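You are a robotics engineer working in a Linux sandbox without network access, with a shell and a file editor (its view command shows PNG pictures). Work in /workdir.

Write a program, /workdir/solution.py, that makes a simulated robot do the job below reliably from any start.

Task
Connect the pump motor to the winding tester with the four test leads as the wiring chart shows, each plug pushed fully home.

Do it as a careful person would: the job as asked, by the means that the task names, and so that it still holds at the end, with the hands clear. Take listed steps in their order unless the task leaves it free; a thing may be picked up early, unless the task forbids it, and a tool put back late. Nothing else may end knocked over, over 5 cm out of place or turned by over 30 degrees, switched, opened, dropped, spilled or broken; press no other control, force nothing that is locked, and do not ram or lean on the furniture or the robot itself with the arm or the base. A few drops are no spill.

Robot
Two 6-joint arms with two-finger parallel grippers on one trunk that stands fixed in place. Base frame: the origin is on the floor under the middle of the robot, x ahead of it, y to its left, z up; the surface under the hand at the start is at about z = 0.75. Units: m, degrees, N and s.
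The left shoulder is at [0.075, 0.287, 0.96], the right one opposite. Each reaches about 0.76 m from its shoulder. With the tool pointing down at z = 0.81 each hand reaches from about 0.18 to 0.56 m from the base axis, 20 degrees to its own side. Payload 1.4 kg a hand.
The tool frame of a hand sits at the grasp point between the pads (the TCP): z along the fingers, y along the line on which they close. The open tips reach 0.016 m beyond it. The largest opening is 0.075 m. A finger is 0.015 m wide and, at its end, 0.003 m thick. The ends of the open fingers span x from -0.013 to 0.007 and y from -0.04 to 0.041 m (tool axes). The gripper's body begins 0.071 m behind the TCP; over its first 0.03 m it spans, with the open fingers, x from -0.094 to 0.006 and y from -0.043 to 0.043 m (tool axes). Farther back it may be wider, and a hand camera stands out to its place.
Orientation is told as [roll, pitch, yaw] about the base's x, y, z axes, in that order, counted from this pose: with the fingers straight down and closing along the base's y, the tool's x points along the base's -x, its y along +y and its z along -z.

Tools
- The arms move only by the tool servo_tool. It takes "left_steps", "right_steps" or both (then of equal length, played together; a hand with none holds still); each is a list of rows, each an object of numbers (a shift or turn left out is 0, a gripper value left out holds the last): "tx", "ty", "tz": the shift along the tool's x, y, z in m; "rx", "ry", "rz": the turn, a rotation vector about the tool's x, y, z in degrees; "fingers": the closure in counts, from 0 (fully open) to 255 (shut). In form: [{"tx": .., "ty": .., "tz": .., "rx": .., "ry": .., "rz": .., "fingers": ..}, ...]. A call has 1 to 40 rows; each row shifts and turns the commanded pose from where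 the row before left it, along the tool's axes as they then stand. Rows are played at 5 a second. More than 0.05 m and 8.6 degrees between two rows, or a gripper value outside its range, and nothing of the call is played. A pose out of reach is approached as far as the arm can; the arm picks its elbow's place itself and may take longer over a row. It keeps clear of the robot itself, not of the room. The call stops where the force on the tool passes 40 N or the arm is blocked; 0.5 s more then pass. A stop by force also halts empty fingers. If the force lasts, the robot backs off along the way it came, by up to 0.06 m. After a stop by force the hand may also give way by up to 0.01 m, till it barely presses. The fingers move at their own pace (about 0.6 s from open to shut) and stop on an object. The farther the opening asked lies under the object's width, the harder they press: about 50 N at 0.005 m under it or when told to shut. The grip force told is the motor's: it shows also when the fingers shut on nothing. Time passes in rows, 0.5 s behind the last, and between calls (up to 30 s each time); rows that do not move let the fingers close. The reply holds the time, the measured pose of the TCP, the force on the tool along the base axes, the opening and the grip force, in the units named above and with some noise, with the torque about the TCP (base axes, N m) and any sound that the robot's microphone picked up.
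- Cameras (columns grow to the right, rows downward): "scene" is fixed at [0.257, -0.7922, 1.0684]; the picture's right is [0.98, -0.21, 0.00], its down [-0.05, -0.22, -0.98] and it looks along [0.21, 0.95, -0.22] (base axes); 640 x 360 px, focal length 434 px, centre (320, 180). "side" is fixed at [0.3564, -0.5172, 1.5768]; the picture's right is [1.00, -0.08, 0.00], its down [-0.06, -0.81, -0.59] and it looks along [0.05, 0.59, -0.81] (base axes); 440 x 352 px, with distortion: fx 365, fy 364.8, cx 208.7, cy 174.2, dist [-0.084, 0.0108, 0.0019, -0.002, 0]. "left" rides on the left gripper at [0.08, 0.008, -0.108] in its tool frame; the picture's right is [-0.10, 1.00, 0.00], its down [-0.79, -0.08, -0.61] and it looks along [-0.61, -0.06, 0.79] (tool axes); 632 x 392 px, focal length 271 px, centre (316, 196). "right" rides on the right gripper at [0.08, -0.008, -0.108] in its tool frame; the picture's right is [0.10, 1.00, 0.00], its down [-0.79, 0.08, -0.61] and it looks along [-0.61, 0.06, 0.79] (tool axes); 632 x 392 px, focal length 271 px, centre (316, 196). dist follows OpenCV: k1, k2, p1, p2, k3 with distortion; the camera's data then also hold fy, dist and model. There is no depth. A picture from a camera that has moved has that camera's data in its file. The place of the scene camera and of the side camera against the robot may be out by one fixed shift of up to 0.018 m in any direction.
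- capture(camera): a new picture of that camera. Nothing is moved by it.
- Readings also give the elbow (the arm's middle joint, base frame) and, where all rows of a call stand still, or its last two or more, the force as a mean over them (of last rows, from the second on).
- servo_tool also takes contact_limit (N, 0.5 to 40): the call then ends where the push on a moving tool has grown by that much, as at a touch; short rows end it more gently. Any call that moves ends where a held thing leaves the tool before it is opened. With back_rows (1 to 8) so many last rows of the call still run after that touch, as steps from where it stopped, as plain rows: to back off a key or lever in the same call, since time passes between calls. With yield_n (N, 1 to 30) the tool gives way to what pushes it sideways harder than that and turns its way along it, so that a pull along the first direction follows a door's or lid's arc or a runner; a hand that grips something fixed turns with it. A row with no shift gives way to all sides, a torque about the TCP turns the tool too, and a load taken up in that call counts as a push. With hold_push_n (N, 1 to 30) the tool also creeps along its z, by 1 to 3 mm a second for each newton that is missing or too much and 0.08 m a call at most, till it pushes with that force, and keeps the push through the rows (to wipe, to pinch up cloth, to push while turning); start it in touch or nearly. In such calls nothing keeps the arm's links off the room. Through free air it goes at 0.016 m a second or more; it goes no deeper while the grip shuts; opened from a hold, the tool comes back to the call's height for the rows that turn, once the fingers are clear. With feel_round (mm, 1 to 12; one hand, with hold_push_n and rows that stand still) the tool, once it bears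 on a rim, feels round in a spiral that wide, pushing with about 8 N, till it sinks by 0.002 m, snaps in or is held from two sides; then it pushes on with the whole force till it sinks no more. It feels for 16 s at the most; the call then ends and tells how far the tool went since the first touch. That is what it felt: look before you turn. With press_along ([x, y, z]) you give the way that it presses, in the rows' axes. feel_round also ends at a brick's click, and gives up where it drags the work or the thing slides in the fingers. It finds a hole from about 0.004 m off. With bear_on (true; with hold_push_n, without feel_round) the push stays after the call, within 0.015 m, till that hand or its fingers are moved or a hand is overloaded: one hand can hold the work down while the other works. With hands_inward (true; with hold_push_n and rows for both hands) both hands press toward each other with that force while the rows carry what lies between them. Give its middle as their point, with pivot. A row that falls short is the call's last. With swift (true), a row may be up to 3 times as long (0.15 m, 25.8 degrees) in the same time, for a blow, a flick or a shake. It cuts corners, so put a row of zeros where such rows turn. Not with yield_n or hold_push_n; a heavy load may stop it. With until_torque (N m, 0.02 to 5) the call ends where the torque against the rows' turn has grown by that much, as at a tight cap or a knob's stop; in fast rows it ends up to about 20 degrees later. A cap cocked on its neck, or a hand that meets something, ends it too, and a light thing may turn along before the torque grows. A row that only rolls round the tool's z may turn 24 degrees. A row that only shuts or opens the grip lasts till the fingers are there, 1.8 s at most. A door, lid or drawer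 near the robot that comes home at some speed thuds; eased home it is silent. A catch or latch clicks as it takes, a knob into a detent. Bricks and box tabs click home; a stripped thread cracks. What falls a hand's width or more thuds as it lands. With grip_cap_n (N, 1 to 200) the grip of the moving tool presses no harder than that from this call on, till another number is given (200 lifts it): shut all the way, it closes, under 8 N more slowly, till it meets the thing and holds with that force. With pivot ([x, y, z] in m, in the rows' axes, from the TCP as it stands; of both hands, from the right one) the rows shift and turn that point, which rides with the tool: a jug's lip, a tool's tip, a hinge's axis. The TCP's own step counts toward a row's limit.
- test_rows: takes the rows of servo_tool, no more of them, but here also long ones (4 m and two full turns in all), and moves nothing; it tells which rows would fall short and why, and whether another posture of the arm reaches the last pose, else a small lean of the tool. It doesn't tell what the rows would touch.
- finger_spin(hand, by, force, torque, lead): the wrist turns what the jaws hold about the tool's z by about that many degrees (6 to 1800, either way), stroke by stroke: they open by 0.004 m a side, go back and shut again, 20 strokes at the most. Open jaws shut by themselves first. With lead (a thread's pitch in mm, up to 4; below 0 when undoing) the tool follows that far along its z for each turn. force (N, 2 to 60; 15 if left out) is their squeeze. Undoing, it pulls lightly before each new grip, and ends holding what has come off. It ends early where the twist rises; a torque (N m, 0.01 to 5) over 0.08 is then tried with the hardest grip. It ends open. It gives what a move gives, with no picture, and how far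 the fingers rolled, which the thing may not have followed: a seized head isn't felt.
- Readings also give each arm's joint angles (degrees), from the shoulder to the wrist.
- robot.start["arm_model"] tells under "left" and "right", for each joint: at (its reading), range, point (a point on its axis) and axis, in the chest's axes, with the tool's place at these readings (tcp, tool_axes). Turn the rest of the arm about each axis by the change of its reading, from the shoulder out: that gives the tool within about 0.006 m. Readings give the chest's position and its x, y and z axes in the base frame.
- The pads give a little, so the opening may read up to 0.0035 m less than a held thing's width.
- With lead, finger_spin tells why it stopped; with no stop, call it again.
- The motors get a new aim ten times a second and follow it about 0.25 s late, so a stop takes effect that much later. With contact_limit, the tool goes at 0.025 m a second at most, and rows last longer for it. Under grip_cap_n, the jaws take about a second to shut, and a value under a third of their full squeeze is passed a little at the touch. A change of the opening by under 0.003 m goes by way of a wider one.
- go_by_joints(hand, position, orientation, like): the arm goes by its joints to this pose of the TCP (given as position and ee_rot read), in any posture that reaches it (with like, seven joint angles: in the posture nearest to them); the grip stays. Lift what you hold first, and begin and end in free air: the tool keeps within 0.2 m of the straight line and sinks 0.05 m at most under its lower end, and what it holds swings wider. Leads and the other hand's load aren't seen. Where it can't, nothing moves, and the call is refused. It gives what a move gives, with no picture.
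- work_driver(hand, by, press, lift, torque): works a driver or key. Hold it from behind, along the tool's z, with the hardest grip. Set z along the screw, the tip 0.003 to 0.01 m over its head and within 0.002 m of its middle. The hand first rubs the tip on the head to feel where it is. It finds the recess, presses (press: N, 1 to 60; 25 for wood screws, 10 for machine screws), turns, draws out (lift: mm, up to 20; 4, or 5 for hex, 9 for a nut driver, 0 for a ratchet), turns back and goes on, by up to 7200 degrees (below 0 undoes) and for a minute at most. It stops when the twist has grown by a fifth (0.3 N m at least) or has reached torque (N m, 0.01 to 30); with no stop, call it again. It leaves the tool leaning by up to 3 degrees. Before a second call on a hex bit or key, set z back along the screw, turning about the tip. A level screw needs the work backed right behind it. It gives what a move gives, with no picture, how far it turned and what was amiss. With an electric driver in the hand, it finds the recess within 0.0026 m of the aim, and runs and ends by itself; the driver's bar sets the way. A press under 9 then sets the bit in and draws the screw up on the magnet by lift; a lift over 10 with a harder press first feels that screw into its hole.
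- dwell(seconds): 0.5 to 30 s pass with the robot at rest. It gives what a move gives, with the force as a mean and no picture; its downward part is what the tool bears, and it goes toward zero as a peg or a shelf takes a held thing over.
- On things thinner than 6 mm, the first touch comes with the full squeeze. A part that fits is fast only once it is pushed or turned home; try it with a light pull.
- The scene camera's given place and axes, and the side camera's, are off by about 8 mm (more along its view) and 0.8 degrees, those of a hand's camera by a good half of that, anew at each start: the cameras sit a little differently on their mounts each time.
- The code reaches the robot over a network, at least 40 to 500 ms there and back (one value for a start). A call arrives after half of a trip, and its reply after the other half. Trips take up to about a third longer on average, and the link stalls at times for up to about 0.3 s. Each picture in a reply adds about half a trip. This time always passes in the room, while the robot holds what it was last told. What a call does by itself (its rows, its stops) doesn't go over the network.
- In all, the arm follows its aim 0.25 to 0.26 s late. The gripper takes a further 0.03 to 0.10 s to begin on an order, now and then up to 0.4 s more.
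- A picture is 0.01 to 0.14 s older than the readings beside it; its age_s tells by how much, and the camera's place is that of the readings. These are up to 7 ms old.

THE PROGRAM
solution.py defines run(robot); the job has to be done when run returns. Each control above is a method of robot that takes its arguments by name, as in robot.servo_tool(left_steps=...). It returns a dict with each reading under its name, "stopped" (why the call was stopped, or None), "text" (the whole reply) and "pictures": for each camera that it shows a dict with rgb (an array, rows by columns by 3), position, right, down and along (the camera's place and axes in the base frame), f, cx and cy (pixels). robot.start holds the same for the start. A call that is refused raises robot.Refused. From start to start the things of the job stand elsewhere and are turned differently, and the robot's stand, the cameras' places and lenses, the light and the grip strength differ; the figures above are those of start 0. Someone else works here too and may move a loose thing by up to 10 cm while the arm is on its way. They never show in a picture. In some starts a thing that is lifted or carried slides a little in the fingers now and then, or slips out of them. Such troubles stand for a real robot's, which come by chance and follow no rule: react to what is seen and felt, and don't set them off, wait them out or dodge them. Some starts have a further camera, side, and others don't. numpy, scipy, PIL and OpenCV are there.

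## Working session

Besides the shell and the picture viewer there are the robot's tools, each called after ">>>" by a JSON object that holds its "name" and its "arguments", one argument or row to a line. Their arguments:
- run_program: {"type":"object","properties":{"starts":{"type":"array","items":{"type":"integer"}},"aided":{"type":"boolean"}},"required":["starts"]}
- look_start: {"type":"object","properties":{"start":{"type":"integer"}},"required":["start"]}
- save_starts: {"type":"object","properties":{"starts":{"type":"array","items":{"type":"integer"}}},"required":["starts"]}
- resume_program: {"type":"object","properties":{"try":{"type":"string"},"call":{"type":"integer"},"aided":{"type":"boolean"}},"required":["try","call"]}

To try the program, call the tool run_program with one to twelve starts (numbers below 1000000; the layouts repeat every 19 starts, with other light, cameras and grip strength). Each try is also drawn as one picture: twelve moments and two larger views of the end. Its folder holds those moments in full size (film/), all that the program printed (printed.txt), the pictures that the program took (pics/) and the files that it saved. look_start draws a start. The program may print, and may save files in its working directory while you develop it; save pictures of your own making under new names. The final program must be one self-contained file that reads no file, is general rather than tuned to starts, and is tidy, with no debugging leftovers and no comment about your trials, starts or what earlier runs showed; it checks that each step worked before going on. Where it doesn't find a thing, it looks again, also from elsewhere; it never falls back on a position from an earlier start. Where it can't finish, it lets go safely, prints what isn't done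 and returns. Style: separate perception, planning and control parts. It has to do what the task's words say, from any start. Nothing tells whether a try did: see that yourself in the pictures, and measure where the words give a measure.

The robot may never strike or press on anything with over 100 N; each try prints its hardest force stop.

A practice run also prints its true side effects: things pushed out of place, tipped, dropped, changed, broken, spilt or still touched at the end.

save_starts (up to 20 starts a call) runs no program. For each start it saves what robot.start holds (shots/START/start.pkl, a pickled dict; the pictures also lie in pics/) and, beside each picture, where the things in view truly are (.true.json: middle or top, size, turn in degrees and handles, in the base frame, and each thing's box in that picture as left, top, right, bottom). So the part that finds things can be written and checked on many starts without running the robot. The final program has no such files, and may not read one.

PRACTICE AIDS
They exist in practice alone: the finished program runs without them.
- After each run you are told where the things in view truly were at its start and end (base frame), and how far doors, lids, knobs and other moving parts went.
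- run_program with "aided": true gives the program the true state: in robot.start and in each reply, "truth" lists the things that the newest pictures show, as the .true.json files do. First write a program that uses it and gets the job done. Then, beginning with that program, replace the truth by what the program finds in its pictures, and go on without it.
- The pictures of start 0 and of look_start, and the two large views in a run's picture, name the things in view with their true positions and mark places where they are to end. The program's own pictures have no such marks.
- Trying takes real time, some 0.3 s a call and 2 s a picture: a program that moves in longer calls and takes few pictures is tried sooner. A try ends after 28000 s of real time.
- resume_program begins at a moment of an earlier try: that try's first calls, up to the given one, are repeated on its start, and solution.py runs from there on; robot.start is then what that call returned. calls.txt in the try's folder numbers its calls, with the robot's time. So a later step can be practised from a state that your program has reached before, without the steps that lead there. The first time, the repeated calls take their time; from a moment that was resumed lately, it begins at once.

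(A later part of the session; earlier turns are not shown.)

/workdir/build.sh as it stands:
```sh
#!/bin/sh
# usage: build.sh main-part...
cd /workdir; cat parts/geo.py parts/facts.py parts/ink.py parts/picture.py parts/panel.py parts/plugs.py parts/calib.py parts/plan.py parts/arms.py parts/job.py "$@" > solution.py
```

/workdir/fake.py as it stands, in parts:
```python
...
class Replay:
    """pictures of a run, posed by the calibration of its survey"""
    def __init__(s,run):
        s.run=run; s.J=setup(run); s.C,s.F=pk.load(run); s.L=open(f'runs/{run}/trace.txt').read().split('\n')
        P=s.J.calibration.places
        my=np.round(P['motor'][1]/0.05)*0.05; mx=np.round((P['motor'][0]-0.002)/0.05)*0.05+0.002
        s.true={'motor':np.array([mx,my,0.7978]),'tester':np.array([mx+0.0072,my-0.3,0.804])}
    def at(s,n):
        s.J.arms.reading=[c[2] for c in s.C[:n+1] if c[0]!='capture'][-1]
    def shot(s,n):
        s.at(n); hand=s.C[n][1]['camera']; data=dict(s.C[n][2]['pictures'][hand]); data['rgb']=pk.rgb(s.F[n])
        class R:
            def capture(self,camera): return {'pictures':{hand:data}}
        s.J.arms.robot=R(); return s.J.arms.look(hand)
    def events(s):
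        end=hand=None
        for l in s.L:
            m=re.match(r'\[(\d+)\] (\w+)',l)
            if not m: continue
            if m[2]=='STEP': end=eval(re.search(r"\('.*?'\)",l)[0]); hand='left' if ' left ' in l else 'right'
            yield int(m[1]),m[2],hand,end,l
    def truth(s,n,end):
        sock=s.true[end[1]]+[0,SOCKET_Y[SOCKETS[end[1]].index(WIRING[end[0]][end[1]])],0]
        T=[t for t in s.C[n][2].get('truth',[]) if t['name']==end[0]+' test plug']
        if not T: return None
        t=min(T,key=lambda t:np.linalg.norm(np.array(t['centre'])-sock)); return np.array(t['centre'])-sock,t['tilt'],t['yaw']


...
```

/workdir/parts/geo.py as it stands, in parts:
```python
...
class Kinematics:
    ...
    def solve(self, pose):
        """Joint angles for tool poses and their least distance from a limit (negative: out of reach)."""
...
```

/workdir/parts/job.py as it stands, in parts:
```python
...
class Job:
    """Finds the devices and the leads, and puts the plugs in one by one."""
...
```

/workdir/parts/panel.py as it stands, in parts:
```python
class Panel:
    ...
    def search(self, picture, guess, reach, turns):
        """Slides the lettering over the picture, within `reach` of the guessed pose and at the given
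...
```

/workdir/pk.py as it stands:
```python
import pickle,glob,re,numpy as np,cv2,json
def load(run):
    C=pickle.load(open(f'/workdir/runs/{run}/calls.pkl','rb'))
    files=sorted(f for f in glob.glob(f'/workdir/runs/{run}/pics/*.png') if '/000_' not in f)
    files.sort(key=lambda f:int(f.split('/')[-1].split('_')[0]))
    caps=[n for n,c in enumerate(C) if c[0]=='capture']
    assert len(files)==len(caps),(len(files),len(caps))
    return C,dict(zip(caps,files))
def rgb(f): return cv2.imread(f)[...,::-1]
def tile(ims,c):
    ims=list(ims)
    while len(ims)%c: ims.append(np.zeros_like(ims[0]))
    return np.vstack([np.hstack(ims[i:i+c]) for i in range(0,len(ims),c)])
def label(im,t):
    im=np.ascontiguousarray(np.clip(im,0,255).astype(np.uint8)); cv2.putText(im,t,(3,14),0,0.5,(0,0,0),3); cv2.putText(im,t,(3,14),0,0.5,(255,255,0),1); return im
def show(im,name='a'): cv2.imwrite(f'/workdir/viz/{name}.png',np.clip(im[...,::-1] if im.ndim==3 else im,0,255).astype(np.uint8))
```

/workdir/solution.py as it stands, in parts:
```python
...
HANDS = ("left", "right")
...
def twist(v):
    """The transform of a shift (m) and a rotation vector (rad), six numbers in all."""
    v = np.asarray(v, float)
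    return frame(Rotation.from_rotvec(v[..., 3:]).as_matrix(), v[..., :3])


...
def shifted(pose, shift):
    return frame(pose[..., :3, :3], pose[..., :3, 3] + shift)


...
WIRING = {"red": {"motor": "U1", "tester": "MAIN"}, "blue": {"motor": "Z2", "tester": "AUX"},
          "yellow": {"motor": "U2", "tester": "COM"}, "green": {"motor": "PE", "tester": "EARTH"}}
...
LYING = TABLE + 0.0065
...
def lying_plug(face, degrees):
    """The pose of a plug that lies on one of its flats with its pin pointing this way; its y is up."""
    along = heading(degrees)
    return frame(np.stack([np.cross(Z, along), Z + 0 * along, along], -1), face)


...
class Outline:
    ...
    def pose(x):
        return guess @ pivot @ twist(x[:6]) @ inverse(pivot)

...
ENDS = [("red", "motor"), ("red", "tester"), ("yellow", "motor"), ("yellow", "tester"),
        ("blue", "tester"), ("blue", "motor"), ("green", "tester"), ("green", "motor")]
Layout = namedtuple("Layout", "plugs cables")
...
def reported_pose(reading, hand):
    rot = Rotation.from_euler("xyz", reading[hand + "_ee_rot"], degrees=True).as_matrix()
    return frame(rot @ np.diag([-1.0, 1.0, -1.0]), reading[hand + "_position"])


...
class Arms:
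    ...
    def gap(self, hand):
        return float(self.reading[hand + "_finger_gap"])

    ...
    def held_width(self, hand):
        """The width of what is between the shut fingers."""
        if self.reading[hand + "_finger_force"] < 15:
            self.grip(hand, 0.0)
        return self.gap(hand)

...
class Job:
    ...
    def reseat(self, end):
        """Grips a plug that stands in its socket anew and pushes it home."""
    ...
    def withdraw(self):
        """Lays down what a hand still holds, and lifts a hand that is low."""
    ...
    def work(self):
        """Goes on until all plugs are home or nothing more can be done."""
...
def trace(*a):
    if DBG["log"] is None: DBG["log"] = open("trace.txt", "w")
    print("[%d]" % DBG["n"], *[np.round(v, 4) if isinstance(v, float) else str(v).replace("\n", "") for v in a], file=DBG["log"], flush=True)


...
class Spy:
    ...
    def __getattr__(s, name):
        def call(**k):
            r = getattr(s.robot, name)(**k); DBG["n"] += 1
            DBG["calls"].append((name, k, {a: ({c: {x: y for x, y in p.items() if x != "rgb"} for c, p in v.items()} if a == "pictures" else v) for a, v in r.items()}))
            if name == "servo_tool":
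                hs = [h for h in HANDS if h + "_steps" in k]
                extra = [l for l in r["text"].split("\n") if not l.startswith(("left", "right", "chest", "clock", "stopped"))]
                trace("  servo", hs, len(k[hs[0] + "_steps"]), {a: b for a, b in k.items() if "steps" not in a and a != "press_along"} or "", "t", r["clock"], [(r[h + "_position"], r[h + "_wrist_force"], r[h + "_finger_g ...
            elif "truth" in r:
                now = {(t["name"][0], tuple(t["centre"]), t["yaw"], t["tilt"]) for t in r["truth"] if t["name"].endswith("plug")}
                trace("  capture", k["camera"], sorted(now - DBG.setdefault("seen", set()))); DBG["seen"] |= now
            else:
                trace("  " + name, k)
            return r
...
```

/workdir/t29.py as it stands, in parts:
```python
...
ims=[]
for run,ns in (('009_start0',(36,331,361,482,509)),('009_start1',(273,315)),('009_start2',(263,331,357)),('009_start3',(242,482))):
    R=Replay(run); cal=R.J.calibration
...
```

```bash
cd /workdir; cat > simflow.py <<'EOF'
"""kinematic stand-in for the robot, to catch errors of flow"""
from fake import *
import solution as S
os.makedirs('/tmp/flow',exist_ok=True)
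R=Replay('009_start1'); J=R.J; A=J.arms; st=R.C[0][2]
pic={h:dict(st['pictures'][h]) for h in HANDS}
os.chdir('/tmp/flow')
class Fake:
    class Refused(Exception): pass
    def __init__(s):
        s.pose={h:reported_pose(st,h) for h in HANDS}; s.gap={h:0.075 for h in HANDS}; s.t=0; s.start=st
    def servo_tool(s,**k):
        heard=None
        for h in HANDS:
            rows=k.get(h+'_steps',[]); assert len(rows)<=40
            for r in rows:
                v=np.array([r.get(a,0) for a in ('tx','ty','tz','rx','ry','rz')])
                assert np.linalg.norm(v[:3])<=0.05 and np.linalg.norm(v[3:])<=8.6,v
                s.pose[h]=s.pose[h]@twist(v*np.r_[[1]*3,[np.pi/180]*3])
                if 'fingers' in r: s.gap[h]=0.0135 if r['fingers']==255 else 0.075*(1-r['fingers']/255)
        s.t+=0.8+0.2*max(len(k.get(h+'_steps',[])) for h in HANDS)
        out={'stopped':None,'clock':round(s.t,1),'text':''}
        for h in HANDS:
            p=s.pose[h]
            if s.pushing==h: p=s.keep; out['heard']='snap'
            out.update({h+'_position':p[:3,3].round(4).tolist(),h+'_ee_rot':Rotation.from_matrix(p[:3,:3]@np.diag([-1,1,-1])).as_euler('xyz',degrees=True).tolist(),h+'_finger_gap':s.gap[h],h+'_finger_force':50,h+'_wrist_force':[0,0,0]})
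        return out
    pushing=None
    def capture(s,camera): return {'pictures':{camera:pic[camera]}}
F=Fake(); A.robot=Spy(F); A.reading=st
op=A.push
def push(hand,*a):
    F.pushing=hand; F.keep=reported_pose(A.reading,hand); r=op(hand,*a); F.pushing=None
    trace('cmd offset',1000*(F.pose[hand]-F.keep)[:3,3]); return r
A.push=push
plugs={c:[lying_plug(np.array([0.36+0.06*j,0.12-0.08*i,LYING]),a) for j,a in enumerate((10,150))] for i,c in enumerate(WIRING)}
J.read_table=lambda pics: Layout(plugs,{c:np.zeros((0,2)) for c in WIRING})
J.find_again=lambda h,c,p:p
of=S.fit_held_plug; n=[0]
def fh(pics,c,g,w):
    n[0]+=1
    if n[0]==1: of(pics,c,g,w)
    return (shifted(g,0.005*Z) if n[0]==3 else g),np.ones((2,2))
S.fit_held_plug=fh
S.fit_plug=lambda pics,c,g,sp:(g,np.ones((len(pics),2)))
op2=J.pick
def pick(step):
    op2(step); c=step.end[0]
    plugs[c][:]=[p for p in plugs[c] if p is not step.plug]+([step.spot] if step.spot is not None else [])
J.pick=pick
t=time.time(); J.work(); J.withdraw(); print(len(J.home),F.t,time.time()-t)
J.reseat(ENDS[3]); print('ok')
EOF
python simflow.py; grep -v -E "anchor|capture|servo" /tmp/flow/trace.txt | cut -c1-170 | head -24; grep -E "STEP|SETB" /tmp/flow/trace.txt | cut -c1-150
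```

```text
[5] STEP 0.7345 ('red', 'motor') left [0.36   0.12   0.7565] 10.0 [33.  0.  8.] False
[7] hover [0. 0. 0.] 0.0
[9] touch [ 0.0095  0.081  -1.5191]
[16] locate 0.0135 tip [-0.0161 -0.0928 21.9445] dir [ 0.     -0.0001 -1.    ] seen [1. 1. 1. 1.] moved [0. 0. 0. 0. 0. 0.]
[19] locate 0.0135 tip [-0.0249 -0.128   5.0562] dir [ 0.     -0.0001 -1.    ] seen [1. 1. 1. 1.] moved [0. 0. 0. 0. 0. 0.]
[20] ready [0. 0.] [-0.0382 -0.1146  2.4367]
[21] dipped [-0.0697 -0.1925 -6.0049]
[23] locate 0.0135 tip [-0.0694 -0.2057 -1.0049] dir [ 0.     -0.0003 -1.    ] seen [1. 1. 1. 1.] moved [ 0.0013 -0.     -5.      0.      0.      0.    ]
[23] MISSED [-0.0694 -0.2057 -1.0049]
[26] locate 0.0135 tip [0.242  0.4489 4.9462] dir [-0.     -0.0001 -1.    ] seen [1. 1. 1. 1.] moved [0. 0. 0. 0. 0. 0.]
[27] ready [0.25 0.5 ] [-0.0153 -0.1333  2.5213]
[28] dipped [-0.0473 -0.2111 -6.0173]
[30] locate 0.0135 tip [ 0.2029  0.2758 -6.0173] dir [ 0.     -0.0003 -1.    ] seen [1. 1. 1. 1.] moved [0. 0. 0. 0. 0. 0.]
[30] CAUGHT [ 0.2029  0.2758 -6.0173]
[31] cmd offset [-26.0824  10.6578 -35.4272]
[31] pushed 10 True [ 0.  0. -0.] [-0.0079  0.     -0.0057] None
[32] cmd offset [-0.0303 -0.0783  2.035 ]
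[32] eased [ 0.  0. -0.] None
[34] locate 0.0135 tip [ 0.2029  0.2758 -6.0173] dir [ 0.     -0.0003 -1.    ] seen [1. 1. 1. 1.] moved [0. 0. 0. 0. 0. 0.]
[38] seat ('red', 'motor') [0. 0. 0.] [-0. -0. -1.] 1.0 1.0
[5] STEP 0.7345 ('red', 'motor') left [0.36   0.12   0.7565] 10.0 [33.  0.  8.] FalseTraceback (most recent call last):
  File "/workdir/simflow.py", line 51, in <module>
    t=time.time(); J.work(); J.withdraw(); print(len(J.home),F.t,time.time()-t)
                   ~~~~~~^^
  File "/workdir/solution.py", line 1557, in work
    self.insert()
    ~~~~~~~~~~~^^
  File "/workdir/solution.py", line 1485, in insert
    self.push_home(rot)
    ~~~~~~~~~~~~~~^^^^^
  File "/workdir/solution.py", line 1468, in push_home
    self.calibration.fit()
    ~~~~~~~~~~~~~~~~~~~~^^
  File "/workdir/solution.py", line 702, in fit
    misses(robust_fit(misses, start, steps, rounds=2))
           ~~~~~~~~~~^^^^^^^^^^^^^^^^^^^^^^^^^^^^^^^^
  File "/workdir/solution.py", line 98, in robust_fit
    x -= steps * np.linalg.solve(slopes * weight @ slopes.T, slopes @ (weight * miss))
                 ~~~~~~~~~~~~~~~^^^^^^^^^^^^^^^^^^^^^^^^^^^^^^^^^^^^^^^^^^^^^^^^^^^^^^
    r = gufunc(a, b, signature=signature)
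    raise LinAlgError("Singular matrix")
numpy.linalg.LinAlgError: Singular matrix
```

```bash
cd /workdir; python - <<'EOF'
s=open('parts/geo.py').read()
s=s.replace("np.linalg.solve(slopes * weight @ slopes.T, slopes @ (weight * miss))","np.linalg.solve(slopes * weight @ slopes.T + 1e-12 * np.eye(len(x)), slopes @ (weight * miss))")
open('parts/geo.py','w').write(s)
EOF
./build.sh parts/debug.py; sed -i 's/^J.find_again=/J.calibration.fit=lambda:None\nJ.find_again=/' simflow.py; python simflow.py;  grep -E "STEP|SETB" /tmp/flow/trace.txt | cut -c1-150
cat > lim.py <<'EOF'


ENDS[:] = ENDS[:3]
Job.inspect = lambda self: None
EOF
./build.sh parts/debug.py lim.py
```

```text
6 342.80000000000007 24.29815936088562
ok
[5] STEP 0.7345 ('red', 'motor') left [0.36   0.12   0.7565] 10.0 [33.  0.  8.] False
[43] STEP 0.225 ('yellow', 'motor') left [ 0.36   -0.04    0.7565] 10.0 [30.  0.  0.] False
[74] STEP 5.0317 ('yellow', 'tester') right [ 0.42   -0.04    0.7565] 150.0 [ 15.   0. 180.] (array([ 0.3629, -0.2162,  0.7565]), np.float64(-80.00000
[88] STEP 0.0 ('yellow', 'tester') right [ 0.3629 -0.2162  0.7565] -80.0 [33.  0.  0.] False
[119] STEP 0.5102 ('blue', 'tester') left [0.36   0.04   0.7565] 10.0 [30.  0.  8.] False
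[150] STEP 0.4073 ('green', 'tester') left [ 0.36   -0.12    0.7565] 10.0 [30.  0.  0.] False
[181] STEP 5.4116 ('green', 'motor') right [ 0.42   -0.12    0.7565] 150.0 [ 30.   0. 180.] (array([ 0.3629, -0.2162,  0.7565]), np.float64(-80.000000
[195] STEP 0.0404 ('green', 'motor') right [ 0.3629 -0.2162  0.7565] -80.0 [33.  0.  0.] False
/workdir/solution.py:24: RuntimeWarning: invalid value encountered in divide
  return v / np.linalg.norm(v, axis=-1, keepdims=True)
```

```bash
cd /workdir; sed -i 's|    return v / np.linalg.norm(v, axis=-1, keepdims=True)|    return v / (np.linalg.norm(v, axis=-1, keepdims=True) + 1e-15)|' parts/geo.py; ./build.sh parts/debug.py lim.py; python -c "import solution"
```

```text
(no output)
```

>>> {"name": "run_program", "arguments": {
  "starts": [100,101,102,103,104,105,106,107,108,109,110,111],
  "aided": true
}}

```text
start 100: the program ran to its end; ended at 171 s after 128 calls; force stops 0; side effects: none; picture: runs/012_start100/film.png
truly, at the start (base frame, m): red test lead middle [0.357, 0.303, 0.753]; red test plug middle [0.31, 0.143, 0.756], turned 171.0 degrees; red test plug middle [0.351, 0.139, 0.756], turned 175.0 degrees; blue test lead middle [0.444, -0.227, 0.753]; blue test plug middle [0.427, -0.063, 0.756], turned -2.0 degrees; blue test plug middle [0.471, -0.064, 0.756], turned -2.0 degrees; yellow test lead middle [0.389, 0.269, 0.754]; yellow test plug middle [0.394, 0.103, 0.756], turned -171.0 degrees; yellow test plug middle [0.437, 0.111, 0.756], turned -169.0 degrees; green test lead middle [0.422, -0.156, 0.753]; green test plug middle [0.4, 0.008, 0.756], turned -1.0 degrees; green test plug middle [0.444, 0.008, 0.756], turned -1.0 degrees
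truly, at the end (base frame, m): red test lead middle [0.53, 0.155, 0.821]; red test plug middle [0.559, 0.01, 0.816], turned 35.0 degrees; red test plug middle [0.552, 0.23, 0.808], turned 96.0 degrees; blue test lead middle [0.444, -0.227, 0.753]; blue test plug middle [0.427, -0.063, 0.756], turned -2.0 degrees; blue test plug middle [0.471, -0.064, 0.756], turned -2.0 degrees; yellow test lead middle [0.503, 0.269, 0.802]; yellow test plug middle [0.385, 0.105, 0.756], turned 157.0 degrees; yellow test plug middle [0.552, 0.19, 0.808], turned 90.0 degrees; green test lead middle [0.422, -0.156, 0.753]; green test plug middle [0.4, 0.008, 0.756], turned -1.0 degrees; green test plug middle [0.444, 0.008, 0.756], turned -1.0 degrees

start 101: the program ran to its end; ended at 325 s after 209 calls; force stops 0; side effects: none; picture: runs/012_start101/film.png
truly, at the start (base frame, m): red test lead middle [0.345, 0.127, 0.753]; red test plug middle [0.277, -0.022, 0.756], turned 162.0 degrees; red test plug middle [0.316, -0.034, 0.756], turned 177.0 degrees; blue test lead middle [0.273, -0.284, 0.752]; blue test plug middle [0.265, -0.119, 0.756], turned -5.0 degrees; blue test plug middle [0.309, -0.122, 0.756], turned -5.0 degrees; yellow test lead middle [0.392, 0.121, 0.753]; yellow test plug middle [0.363, -0.043, 0.756], turned 174.0 degrees; yellow test plug middle [0.406, -0.044, 0.756], turned 177.0 degrees; green test lead middle [0.38, -0.302, 0.753]; green test plug middle [0.363, -0.137, 0.756], turned -2.0 degrees; green test plug middle [0.407, -0.138, 0.756], turned -2.0 degrees
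truly, at the end (base frame, m): red test lead middle [0.452, -0.065, 0.798]; red test plug middle [0.509, -0.14, 0.816], turned -90.0 degrees; red test plug middle [0.511, 0.107, 0.806], turned 169.0 degrees; blue test lead middle [0.273, -0.284, 0.752]; blue test plug middle [0.265, -0.119, 0.756], turned -5.0 degrees; blue test plug middle [0.309, -0.122, 0.756], turned -5.0 degrees; yellow test lead middle [0.432, 0.006, 0.784]; yellow test plug middle [0.502, 0.04, 0.808], turned 92.0 degrees; yellow test plug middle [0.416, -0.048, 0.756], turned 158.0 degrees; green test lead middle [0.38, -0.302, 0.753]; green test plug middle [0.363, -0.137, 0.756], turned -2.0 degrees; green test plug middle [0.407, -0.138, 0.756], turned -2.0 degrees
Not done: the red lead is not plugged home in U1 on the motor.

start 102: the program ran to its end; ended at 244 s after 167 calls; force stops 0; side effects: none; picture: runs/012_start102/film.png
truly, at the start (base frame, m): red test lead middle [0.329, 0.217, 0.752]; red test plug middle [0.315, 0.052, 0.756], turned -177.0 degrees; red test plug middle [0.359, 0.055, 0.756], turned -177.0 degrees; blue test lead middle [0.376, -0.286, 0.753]; blue test plug middle [0.323, -0.13, 0.756], turned 11.0 degrees; blue test plug middle [0.366, -0.121, 0.756], turned 11.0 degrees; yellow test lead middle [0.425, 0.322, 0.753]; yellow test plug middle [0.39, 0.16, 0.756], turned 175.0 degrees; yellow test plug middle [0.433, 0.156, 0.756], turned 175.0 degrees; green test lead middle [0.466, -0.114, 0.753]; green test plug middle [0.44, 0.034, 0.756], turned 24.0 degrees; green test plug middle [0.48, 0.052, 0.756], turned 24.0 degrees
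truly, at the end (base frame, m): red test lead middle [0.53, 0.106, 0.82]; red test plug middle [0.559, -0.04, 0.816], turned 31.0 degrees; red test plug middle [0.552, 0.18, 0.808], turned 93.0 degrees; blue test lead middle [0.376, -0.286, 0.753]; blue test plug middle [0.323, -0.13, 0.756], turned 11.0 degrees; blue test plug middle [0.366, -0.121, 0.756], turned 11.0 degrees; yellow test lead middle [0.551, 0.267, 0.798]; yellow test plug middle [0.398, 0.178, 0.756], turned 146.0 degrees; yellow test plug middle [0.552, 0.14, 0.808], turned 93.0 degrees; green test lead middle [0.466, -0.114, 0.753]; green test plug middle [0.44, 0.034, 0.756], turned 24.0 degrees; green test plug middle [0.48, 0.052, 0.756], turned 24.0 degrees

start 103: the program ran to its end; ended at 656 s after 374 calls; force stops 0; side effects: none; picture: runs/012_start103/film.png
truly, at the start (base frame, m): red test lead middle [0.329, 0.122, 0.754]; red test plug middle [0.266, -0.03, 0.756], turned 171.0 degrees; red test plug middle [0.309, -0.043, 0.756], turned 164.0 degrees; blue test lead middle [0.31, -0.278, 0.753]; blue test plug middle [0.262, -0.12, 0.756], turned 8.0 degrees; blue test plug middle [0.306, -0.113, 0.756], turned 8.0 degrees; yellow test lead middle [0.296, 0.125, 0.753]; yellow test plug middle [0.367, -0.024, 0.757], turned -144.0 degrees; yellow test plug middle [0.41, 0.003, 0.757], turned -146.0 degrees; green test lead middle [0.333, -0.405, 0.753]; green test plug middle [0.357, -0.241, 0.757], turned -15.0 degrees; green test plug middle [0.399, -0.254, 0.756], turned -16.0 degrees
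truly, at the end (base frame, m): red test lead middle [0.492, 0.023, 0.837]; red test plug middle [0.509, -0.139, 0.816], turned 148.0 degrees; red test plug middle [0.502, 0.08, 0.811], turned 3.0 degrees; blue test lead middle [0.31, -0.278, 0.753]; blue test plug middle [0.262, -0.12, 0.756], turned 8.0 degrees; blue test plug middle [0.306, -0.113, 0.756], turned 8.0 degrees; yellow test lead middle [0.441, 0.112, 0.803]; yellow test plug middle [0.502, 0.04, 0.809], turned 128.0 degrees; yellow test plug middle [0.423, 0.04, 0.776], turned 131.0 degrees; green test lead middle [0.333, -0.405, 0.753]; green test plug middle [0.357, -0.241, 0.757], turned -15.0 degrees; green test plug middle [0.399, -0.254, 0.756], turned -16.0 degrees

start 104: the program ran to its end; ended at 300 s after 221 calls; force stops 0; side effects: none; picture: runs/012_start104/film.png
truly, at the start (base frame, m): red test lead middle [0.37, 0.274, 0.753]; red test plug middle [0.326, 0.115, 0.756], turned 172.0 degrees; red test plug middle [0.369, 0.109, 0.756], turned 172.0 degrees; blue test lead middle [0.437, -0.113, 0.753]; blue test plug middle [0.415, 0.05, 0.756], turned 3.0 degrees; blue test plug middle [0.459, 0.052, 0.756], turned 2.0 degrees; yellow test lead middle [0.446, 0.302, 0.753]; yellow test plug middle [0.411, 0.14, 0.756], turned 175.0 degrees; yellow test plug middle [0.455, 0.136, 0.756], turned 175.0 degrees; green test lead middle [0.491, -0.221, 0.753]; green test plug middle [0.429, -0.067, 0.756], turned 12.0 degrees; green test plug middle [0.472, -0.056, 0.756], turned 14.0 degrees
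truly, at the end (base frame, m): red test lead middle [0.533, 0.103, 0.819]; red test plug middle [0.559, -0.04, 0.816], turned 28.0 degrees; red test plug middle [0.552, 0.18, 0.809], turned 92.0 degrees; blue test lead middle [0.437, -0.113, 0.753]; blue test plug middle [0.415, 0.05, 0.756], turned 3.0 degrees; blue test plug middle [0.459, 0.052, 0.756], turned 2.0 degrees; yellow test lead middle [0.528, 0.266, 0.814]; yellow test plug middle [0.552, 0.14, 0.808], turned 91.0 degrees; yellow test plug middle [0.462, 0.134, 0.756], turned 169.0 degrees; green test lead middle [0.491, -0.221, 0.753]; green test plug middle [0.429, -0.067, 0.756], turned 12.0 degrees; green test plug middle [0.472, -0.056, 0.756], turned 14.0 degrees

start 105: the program ran to its end; ended at 801 s after 451 calls; force stops 0; side effects: none; picture: runs/012_start105/film.png
truly, at the start (base frame, m): red test lead middle [0.35, 0.187, 0.753]; red test plug middle [0.315, 0.025, 0.756], turned 176.0 degrees; red test plug middle [0.359, 0.022, 0.756], turned 176.0 degrees; blue test lead middle [0.379, -0.371, 0.754]; blue test plug middle [0.371, -0.211, 0.757], turned -6.0 degrees; blue test plug middle [0.41, -0.205, 0.757], turned -12.0 degrees; yellow test lead middle [0.405, 0.056, 0.753]; yellow test plug middle [0.324, -0.084, 0.756], turned 148.0 degrees; yellow test plug middle [0.361, -0.107, 0.756], turned 148.0 degrees; green test lead middle [0.388, -0.275, 0.753]; green test plug middle [0.427, -0.116, 0.756], turned -16.0 degrees; green test plug middle [0.469, -0.129, 0.756], turned -18.0 degrees
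truly, at the end (base frame, m): red test lead middle [0.545, 0.0, 0.822]; red test plug middle [0.552, 0.08, 0.808], turned 108.0 degrees; red test plug middle [0.559, -0.14, 0.816], turned 119.0 degrees; blue test lead middle [0.379, -0.371, 0.754]; blue test plug middle [0.371, -0.211, 0.757], turned -6.0 degrees; blue test plug middle [0.41, -0.205, 0.757], turned -12.0 degrees; yellow test lead middle [0.474, 0.068, 0.78]; yellow test plug middle [0.552, 0.04, 0.808], turned 84.0 degrees; yellow test plug middle [0.361, -0.103, 0.756], turned 141.0 degrees; green test lead middle [0.388, -0.275, 0.753]; green test plug middle [0.427, -0.116, 0.756], turned -16.0 degrees; green test plug middle [0.469, -0.129, 0.756], turned -18.0 degrees

start 106: the program ran to its end; ended at 209 s after 135 calls; force stops 0; side effects: none; picture: runs/012_start106/film.png
truly, at the start (base frame, m): red test lead middle [0.312, 0.25, 0.752]; red test plug middle [0.319, 0.085, 0.756], turned -170.0 degrees; red test plug middle [0.362, 0.093, 0.756], turned -170.0 degrees; blue test lead middle [0.326, -0.191, 0.752]; blue test plug middle [0.315, -0.025, 0.756], turned -4.0 degrees; blue test plug middle [0.359, -0.029, 0.756], turned -4.0 degrees; yellow test lead middle [0.443, 0.28, 0.753]; yellow test plug middle [0.399, 0.12, 0.756], turned 172.0 degrees; yellow test plug middle [0.443, 0.114, 0.756], turned 172.0 degrees; green test lead middle [0.475, -0.174, 0.753]; green test plug middle [0.436, -0.033, 0.756], turned 34.0 degrees; green test plug middle [0.473, -0.009, 0.756], turned 34.0 degrees
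truly, at the end (base frame, m): red test lead middle [0.528, 0.105, 0.822]; red test plug middle [0.559, -0.04, 0.816], turned 27.0 degrees; red test plug middle [0.552, 0.18, 0.808], turned 94.0 degrees; blue test lead middle [0.326, -0.191, 0.752]; blue test plug middle [0.315, -0.025, 0.756], turned -4.0 degrees; blue test plug middle [0.359, -0.029, 0.756], turned -4.0 degrees; yellow test lead middle [0.515, 0.256, 0.806]; yellow test plug middle [0.552, 0.14, 0.809], turned 92.0 degrees; yellow test plug middle [0.45, 0.112, 0.756], turned 166.0 degrees; green test lead middle [0.475, -0.174, 0.753]; green test plug middle [0.436, -0.033, 0.756], turned 34.0 degrees; green test plug middle [0.473, -0.009, 0.756], turned 34.0 degrees

start 107: the program ran to its end; ended at 541 s after 357 calls; force stops 2, the hardest at 45 N; side effects: none; picture: runs/012_start107/film.png
truly, at the start (base frame, m): red test lead middle [0.355, 0.38, 0.753]; red test plug middle [0.315, 0.22, 0.756], turned 174.0 degrees; red test plug middle [0.359, 0.215, 0.756], turned 174.0 degrees; blue test lead middle [0.264, -0.216, 0.719]; blue test plug middle [0.315, -0.066, 0.756], turned -32.0 degrees; blue test plug middle [0.352, -0.09, 0.756], turned -33.0 degrees; yellow test lead middle [0.39, 0.25, 0.753]; yellow test plug middle [0.327, 0.112, 0.756], turned -148.0 degrees; yellow test plug middle [0.364, 0.135, 0.756], turned -148.0 degrees; green test lead middle [0.469, -0.065, 0.753]; green test plug middle [0.432, 0.079, 0.756], turned 30.0 degrees; green test plug middle [0.47, 0.101, 0.756], turned 30.0 degrees
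truly, at the end (base frame, m): red test lead middle [0.523, 0.126, 0.813]; red test plug middle [0.552, 0.23, 0.808], turned 104.0 degrees; red test plug middle [0.559, 0.01, 0.817], turned -153.0 degrees; blue test lead middle [0.264, -0.216, 0.719]; blue test plug middle [0.315, -0.066, 0.756], turned -32.0 degrees; blue test plug middle [0.352, -0.09, 0.756], turned -33.0 degrees; yellow test lead middle [0.47, 0.225, 0.788]; yellow test plug middle [0.57, 0.197, 0.822], turned -176.0 degrees; yellow test plug middle [0.327, 0.109, 0.756], turned 179.0 degrees; green test lead middle [0.469, -0.065, 0.753]; green test plug middle [0.432, 0.079, 0.756], turned 30.0 degrees; green test plug middle [0.47, 0.101, 0.756], turned 30.0 degrees
Not done: the yellow lead is not plugged home in U2 on the motor.

start 108: the program ran to its end; ended at 224 s after 161 calls; force stops 1, the hardest at 41 N; side effects: none; picture: runs/012_start108/film.png
truly, at the start (base frame, m): red test lead middle [0.342, 0.156, 0.753]; red test plug middle [0.31, -0.007, 0.756], turned 177.0 degrees; red test plug middle [0.354, -0.009, 0.756], turned 177.0 degrees; blue test lead middle [0.387, -0.274, 0.753]; blue test plug middle [0.315, -0.125, 0.756], turned 18.0 degrees; blue test plug middle [0.357, -0.112, 0.756], turned 18.0 degrees; yellow test lead middle [0.431, 0.118, 0.753]; yellow test plug middle [0.403, -0.046, 0.756], turned 178.0 degrees; yellow test plug middle [0.447, -0.047, 0.756], turned 178.0 degrees; green test lead middle [0.466, -0.416, 0.753]; green test plug middle [0.419, -0.257, 0.757], turned 8.0 degrees; green test plug middle [0.461, -0.25, 0.756], turned 10.0 degrees
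truly, at the end (base frame, m): red test lead middle [0.654, 0.099, 0.807]; red test plug middle [0.547, 0.027, 0.808], turned -82.0 degrees; red test plug middle [0.567, -0.019, 0.806], turned -10.0 degrees; blue test lead middle [0.387, -0.274, 0.753]; blue test plug middle [0.315, -0.125, 0.756], turned 18.0 degrees; blue test plug middle [0.357, -0.112, 0.756], turned 18.0 degrees; yellow test lead middle [0.523, 0.095, 0.812]; yellow test plug middle [0.552, -0.01, 0.808], turned 93.0 degrees; yellow test plug middle [0.439, -0.047, 0.757], turned 167.0 degrees; green test lead middle [0.466, -0.416, 0.753]; green test plug middle [0.419, -0.257, 0.757], turned 8.0 degrees; green test plug middle [0.461, -0.25, 0.756], turned 10.0 degrees
Not done: the red lead is not plugged home in MAIN on the tester.

start 109: the program ran to its end; ended at 270 s after 175 calls; force stops 0; side effects: none; picture: runs/012_start109/film.png
truly, at the start (base frame, m): red test lead middle [0.362, 0.249, 0.753]; red test plug middle [0.375, 0.104, 0.756], turned 171.0 degrees; red test plug middle [0.418, 0.097, 0.756], turned 171.0 degrees; blue test lead middle [0.348, -0.139, 0.753]; blue test plug middle [0.319, 0.027, 0.756], turned 3.0 degrees; blue test plug middle [0.364, 0.022, 0.756], turned -4.0 degrees; yellow test lead middle [0.452, 0.331, 0.753]; yellow test plug middle [0.393, 0.176, 0.756], turned 167.0 degrees; yellow test plug middle [0.436, 0.166, 0.756], turned 167.0 degrees; green test lead middle [0.41, -0.188, 0.753]; green test plug middle [0.431, -0.026, 0.756], turned -12.0 degrees; green test plug middle [0.475, -0.034, 0.756], turned -20.0 degrees
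truly, at the end (base frame, m): red test lead middle [0.514, 0.142, 0.809]; red test plug middle [0.559, 0.01, 0.816], turned 86.0 degrees; red test plug middle [0.552, 0.23, 0.808], turned 90.0 degrees; blue test lead middle [0.348, -0.139, 0.753]; blue test plug middle [0.319, 0.027, 0.756], turned 3.0 degrees; blue test plug middle [0.364, 0.022, 0.756], turned -4.0 degrees; yellow test lead middle [0.538, 0.299, 0.809]; yellow test plug middle [0.464, 0.168, 0.759], turned 159.0 degrees; yellow test plug middle [0.552, 0.19, 0.808], turned 94.0 degrees; green test lead middle [0.41, -0.188, 0.753]; green test plug middle [0.431, -0.026, 0.756], turned -12.0 degrees; green test plug middle [0.475, -0.034, 0.756], turned -20.0 degrees

start 110: the program ran to its end; ended at 306 s after 188 calls; force stops 0; side effects: none; picture: runs/012_start110/film.png
truly, at the start (base frame, m): red test lead middle [0.36, 0.216, 0.753]; red test plug middle [0.347, 0.055, 0.756], turned 175.0 degrees; red test plug middle [0.391, 0.052, 0.756], turned 175.0 degrees; blue test lead middle [0.324, -0.262, 0.752]; blue test plug middle [0.325, -0.096, 0.756], turned -8.0 degrees; blue test plug middle [0.369, -0.102, 0.756], turned -8.0 degrees; yellow test lead middle [0.42, 0.317, 0.753]; yellow test plug middle [0.394, 0.153, 0.756], turned 179.0 degrees; yellow test plug middle [0.438, 0.152, 0.756], turned 179.0 degrees; green test lead middle [0.451, -0.214, 0.753]; green test plug middle [0.421, -0.065, 0.756], turned 25.0 degrees; green test plug middle [0.461, -0.047, 0.756], turned 25.0 degrees
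truly, at the end (base frame, m): red test lead middle [0.541, 0.092, 0.823]; red test plug middle [0.552, 0.18, 0.808], turned 92.0 degrees; red test plug middle [0.559, -0.039, 0.816], turned 93.0 degrees; blue test lead middle [0.324, -0.262, 0.752]; blue test plug middle [0.325, -0.096, 0.756], turned -8.0 degrees; blue test plug middle [0.369, -0.102, 0.756], turned -8.0 degrees; yellow test lead middle [0.538, 0.259, 0.796]; yellow test plug middle [0.402, 0.143, 0.756], turned 156.0 degrees; yellow test plug middle [0.552, 0.14, 0.808], turned 91.0 degrees; green test lead middle [0.451, -0.214, 0.753]; green test plug middle [0.421, -0.065, 0.756], turned 25.0 degrees; green test plug middle [0.461, -0.047, 0.756], turned 25.0 degrees

start 111: the program ran to its end; ended at 279 s after 180 calls; force stops 0; side effects: none; picture: runs/012_start111/film.png
truly, at the start (base frame, m): red test lead middle [0.396, 0.214, 0.754]; red test plug middle [0.319, 0.071, 0.756], turned 173.0 degrees; red test plug middle [0.365, 0.05, 0.757], turned 163.0 degrees; blue test lead middle [0.389, -0.308, 0.753]; blue test plug middle [0.328, -0.154, 0.756], turned 14.0 degrees; blue test plug middle [0.371, -0.144, 0.756], turned 11.0 degrees; yellow test lead middle [0.373, 0.21, 0.754]; yellow test plug middle [0.413, 0.047, 0.756], turned -157.0 degrees; yellow test plug middle [0.452, 0.067, 0.757], turned -158.0 degrees; green test lead middle [0.445, -0.313, 0.753]; green test plug middle [0.42, -0.151, 0.756], turned 10.0 degrees; green test plug middle [0.464, -0.148, 0.756], turned 0.0 degrees
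truly, at the end (base frame, m): red test lead middle [0.529, 0.085, 0.827]; red test plug middle [0.559, -0.089, 0.817], turned 100.0 degrees; red test plug middle [0.552, 0.13, 0.808], turned 96.0 degrees; blue test lead middle [0.389, -0.308, 0.753]; blue test plug middle [0.328, -0.154, 0.756], turned 14.0 degrees; blue test plug middle [0.371, -0.144, 0.756], turned 11.0 degrees; yellow test lead middle [0.481, 0.107, 0.808]; yellow test plug middle [0.552, 0.09, 0.808], turned -61.0 degrees; yellow test plug middle [0.477, 0.034, 0.757], turned 180.0 degrees; green test lead middle [0.445, -0.313, 0.753]; green test plug middle [0.42, -0.151, 0.756], turned 10.0 degrees; green test plug middle [0.464, -0.148, 0.756], turned 0.0 degrees
```

```bash
cd /workdir; cat > sm.sh <<'EOF'
#!/bin/sh
# short summary of runs
for d in "$@"; do echo "== $d $(grep -E 'END' runs/$d/trace.txt)"; grep -E "STEP|SETBACK|CRASH|CAUGHT|MISSED|HOME|reseat|pushed|passed its limit|left the tool|leaves|thud|laid|blocked" runs/$d/trace.txt | python3 -c "
import sys,re
out=''
for l in sys.stdin:
    n=re.match(r'\[(\d+)\]',l); n=n[1] if n else '?'
    if 'STEP' in l:
        m=re.search(r\"STEP (\S+) \('(\w+)', '(\w+)'\) (\w+)\",l); out+='\n[%s] %s-%s %s c%.1f%s: '%(n,m[2],m[3][0],m[4][0].upper(),float(m[1]),'' if l.strip().endswith('False') else ' MOVE')
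    elif 'MISSED' in l: out+='x'
    elif 'CAUGHT' in l: out+='O '
    elif 'pushed' in l: w=l.split(); out+=w[2]+('! ' if w[3]=='True' else ' ')
    elif 'HOME' in l: out+='HOME '
    elif 'reseat' in l: out+='\n   [%s] reseat '%n
    elif 'laid' in l: out+='laid '
    elif 'SETBACK' in l: out+='<%s:%s> '%(n,l.split('SETBACK ')[1].strip()[:50])
    elif 'thud' in l: out+='THUD%s '%n
    elif 'passed its limit' in l: out+='FSTOP%s '%n
    elif 'left the tool' in l: out+='LOST%s '%n
    else: out+=l[:150]
print(out.strip())
"; done
EOF
./sm.sh $(cd runs; ls -d 012_*)
```

```text
== 012_start100 [128] END 456.5838 25.1572
[23] red-m L c0.0: O 10 17 23 28! [50]   servo ['left'] 10  t 61.9 [([0.5436, 0.2337, 0.8129], [-9.0, 1.2, 11.3], 0.0136)] stopped in row 1 (left hand): the arm was blocked; the commanHOME 
[61] red-t L c3.0: O 10 17! HOME 
[97] yellow-m L c0.0: O 10 17! HOME
== 012_start101 [209] END 778.9806 59.6505
[23] red-m R c1.6: O 10 17 23 28 <55:the plug is not home> 
   [61] reseat <61:the plug is out of its socket> 
[66] yellow-m L c0.5: xxO 10 17 23! HOME 
[124] red-m L c0.5: <130:a finger came down on something> 
[141] red-t L c1.0: <147:a finger came down on something> 
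[158] red-t L c4.0: O 10 17 23! HOME
== 012_start102 [167] END 545.5195 29.8946
[23] red-m L c0.9: <29:a finger came down on something> 
[34] red-m L c2.4: <40:a finger came down on something> 
[45] red-t L c0.3: <51:a finger came down on something> 
[56] red-t L c2.3: <62:a finger came down on something> 
[67] yellow-m L c0.0: O 10 17! HOME 
[100] red-m L c2.4: O 10 17! HOME 
[135] red-t L c4.5: O 10 17 23! HOME
== 012_start103 [374] END 1735.2627 74.5622
[23] red-m L c0.9: <30:a finger came down on something> 
[35] red-m L c1.9: <42:a finger came down on something> 
[47] red-t L c0.8: <54:a finger came down on something> 
[59] red-t L c1.3: <65:a finger came down on something> 
[70] yellow-m R c0.0: <76:a finger came down on something> 
[81] yellow-m R c1.0: <86:a finger came down on something> 
[91] red-m R c2.8: <105:the plug sits badly in the fingers> laid 
[114] red-m R c2.0: <129:the plug sits badly in the fingers> laid 
[138] red-t R c2.2: <143:a finger came down on something> 
[148] red-t R c3.7: <153:a finger came down on something> 
[158] yellow-m L c6.4: O 10 17 23! HOME 
[195] red-m R c2.0: xxxxxxO 10 17 23 28 HOME 
[282] red-t L c5.0: <287:a finger came down on something> 
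[292] red-t L c6.0: <297:a finger came down on something> 
[302] red-t L c6.0: <307:a finger came down on something> 
[312] red-t R c4.1 MOVE: laid 
[327] red-t R c3.5 MOVE: laid 
[343] red-t R c3.3: O 10 17! HOME
== 012_start104 [221] END 640.1231 38.2359
[23] red-m L c0.0: <29:a finger came down on something> 
[34] red-m L c1.0: <40:a finger came down on something> 
[45] red-t L c0.0: <52:a finger came down on something> 
[57] red-t L c1.0: <63:a finger came down on something> 
[68] yellow-m L c0.0: O 10 17! HOME 
[101] red-m L c2.0: <107:a finger came down on something> 
[112] red-m L c3.0: xO 10 17 23! HOME 
[157] red-t L c4.5: xO 10 17 23 28 <198:the plug is not home> 
   [204] reseat 10 17! HOME
== 012_start105 [451] END 1478.4779 68.7212
[23] red-m L c2.4: <30:a finger came down on something> 
[35] red-m L c2.4: <41:a finger came down on something> 
[46] red-t L c1.4: <52:a finger came down on something> 
[57] red-t L c3.9: <63:a finger came down on something> 
[68] yellow-m L c0.0: <75:a finger came down on something> 
[80] yellow-m L c1.0: <86:a finger came down on something> 
[91] red-m L c3.9: <98:a finger came down on something> 
[103] red-m L c4.4: <111:a finger came down on something> 
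[116] red-t L c3.4: <122:a finger came down on something> 
[127] red-t L c4.4: <133:a finger came down on something> 
[138] yellow-m R c1.6: O 10 17! HOME 
[171] red-m L c3.8 MOVE: laid 
[186] red-m R c2.8: O 10 17! HOME 
[221] red-t L c6.8 MOVE: laid 
[237] red-t L c3.7 MOVE: laid 
[252] red-t L c4.8 MOVE: laid 
[267] red-t L c3.6 MOVE: laid 
[282] red-t L c3.9 MOVE: laid 
[297] red-t L c3.8 MOVE: laid 
[312] red-t L c3.9 MOVE: laid 
[328] red-t L c3.8 MOVE: laid 
[343] red-t L c3.9 MOVE: laid 
[359] red-t L c3.8 MOVE: laid 
[374] red-t L c3.9 MOVE: laid 
[390] red-t L c3.6 MOVE: laid 
[406] red-t L c3.7 MOVE: laid 
[421] red-t R c4.2: O 10 17! HOME
== 012_start106 [135] END 500.5028 24.8551
[23] red-m L c0.4: O 10 17 23! HOME 
[60] red-t L c0.0: xO 10 17! HOME 
[103] yellow-m L c0.0: O 10 17 23! HOME
== 012_start107 [357] END 1129.5913 60.6366
[23] red-m L c3.0: O 10 17! HOME 
[59] red-t L c3.0: <65:a finger came down on something> 
[70] red-t L c4.0: <76:a finger came down on something> 
[81] yellow-m L c2.2: <87:a finger came down on something> 
[92] yellow-m L c3.6: <98:a finger came down on something> 
[103] red-t L c5.0: <109:a finger came down on something> 
[114] red-t L c6.0: <119:a finger came down on something> 
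[124] yellow-m L c3.7 MOVE: laid 
[139] yellow-m L c2.4: <146:a finger came down on something> 
[151] yellow-m L c3.8 MOVE: laid 
[167] yellow-m L c6.0: <174:a finger came down on something> 
[179] red-t L c4.2: <185:a finger came down on something> 
[190] red-t L c5.1 MOVE: laid 
[205] red-t R c0.7: O 10 17 23! HOME 
[240] yellow-m L c5.9: xO 10 17 23 FSTOP275 28 <281:the plug is not home> 
   [287] reseat 10 17 23 [294]   servo ['right'] 4  t 434.0 [([0.5587, 0.1981, 0.8372], [-0.8, -2.9, 4.5], 0.0137)] stopped in row 4 (right hand): the arm was blocked; the com28 <300:the plug is not home> 
   [306] reseat 10 17 23 FSTOP315 28 <319:the plug is not home> 
   [325] reseat 10 17 23 28 <338:the plug is not home>
== 012_start108 [161] END 529.3713 38.2006
[23] red-m L c0.4: O 10 17 23 FSTOP47 28 <53:the plug is not home> 
   [59] reseat <59:the plug is out of its socket> 
[64] red-m L c1.0: xO 10 17 23 28 HOME 
[111] yellow-m L c0.4: O 10 17 23! HOME
== 012_start109 [175] END 610.6773 32.6723
[23] red-m L c0.0: O 10 17! HOME 
[57] red-t L c1.0: <64:a finger came down on something> 
[69] red-t L c1.0: <75:a finger came down on something> 
[80] yellow-m L c3.4: <86:a finger came down on something> 
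[91] yellow-m L c4.4: <98:a finger came down on something> 
[103] red-t L c2.0: xO 10 17! HOME 
[143] yellow-m L c3.4: O 10 17! HOME
== 012_start110 [188] END 621.5765 33.7813
[23] red-m L c3.0: <29:a finger came down on something> 
[34] red-m L c4.0: <40:a finger came down on something> 
[45] red-t L c3.0: <51:a finger came down on something> 
[56] red-t L c4.0: <62:a finger came down on something> 
[67] yellow-m L c0.0: xO 10 17 23! HOME 
[109] red-m L c5.0: <116:a finger came down on something> 
[121] red-m L c6.0: O 10 17 23! HOME 
[155] red-t L c5.0: O 10 17! HOME
== 012_start111 [180] END 818.0594 33.1597
[23] red-m L c0.0: xxxO 10 17! HOME 
[82] red-t L c3.0: O 10 17! HOME 
[118] yellow-m L c6.9 MOVE: <124:a finger came down on something> 
[129] yellow-m L c7.9 MOVE: <137:the hand fell short> laid 
[145] yellow-m L c0.0: O 10 17 23! HOME
```

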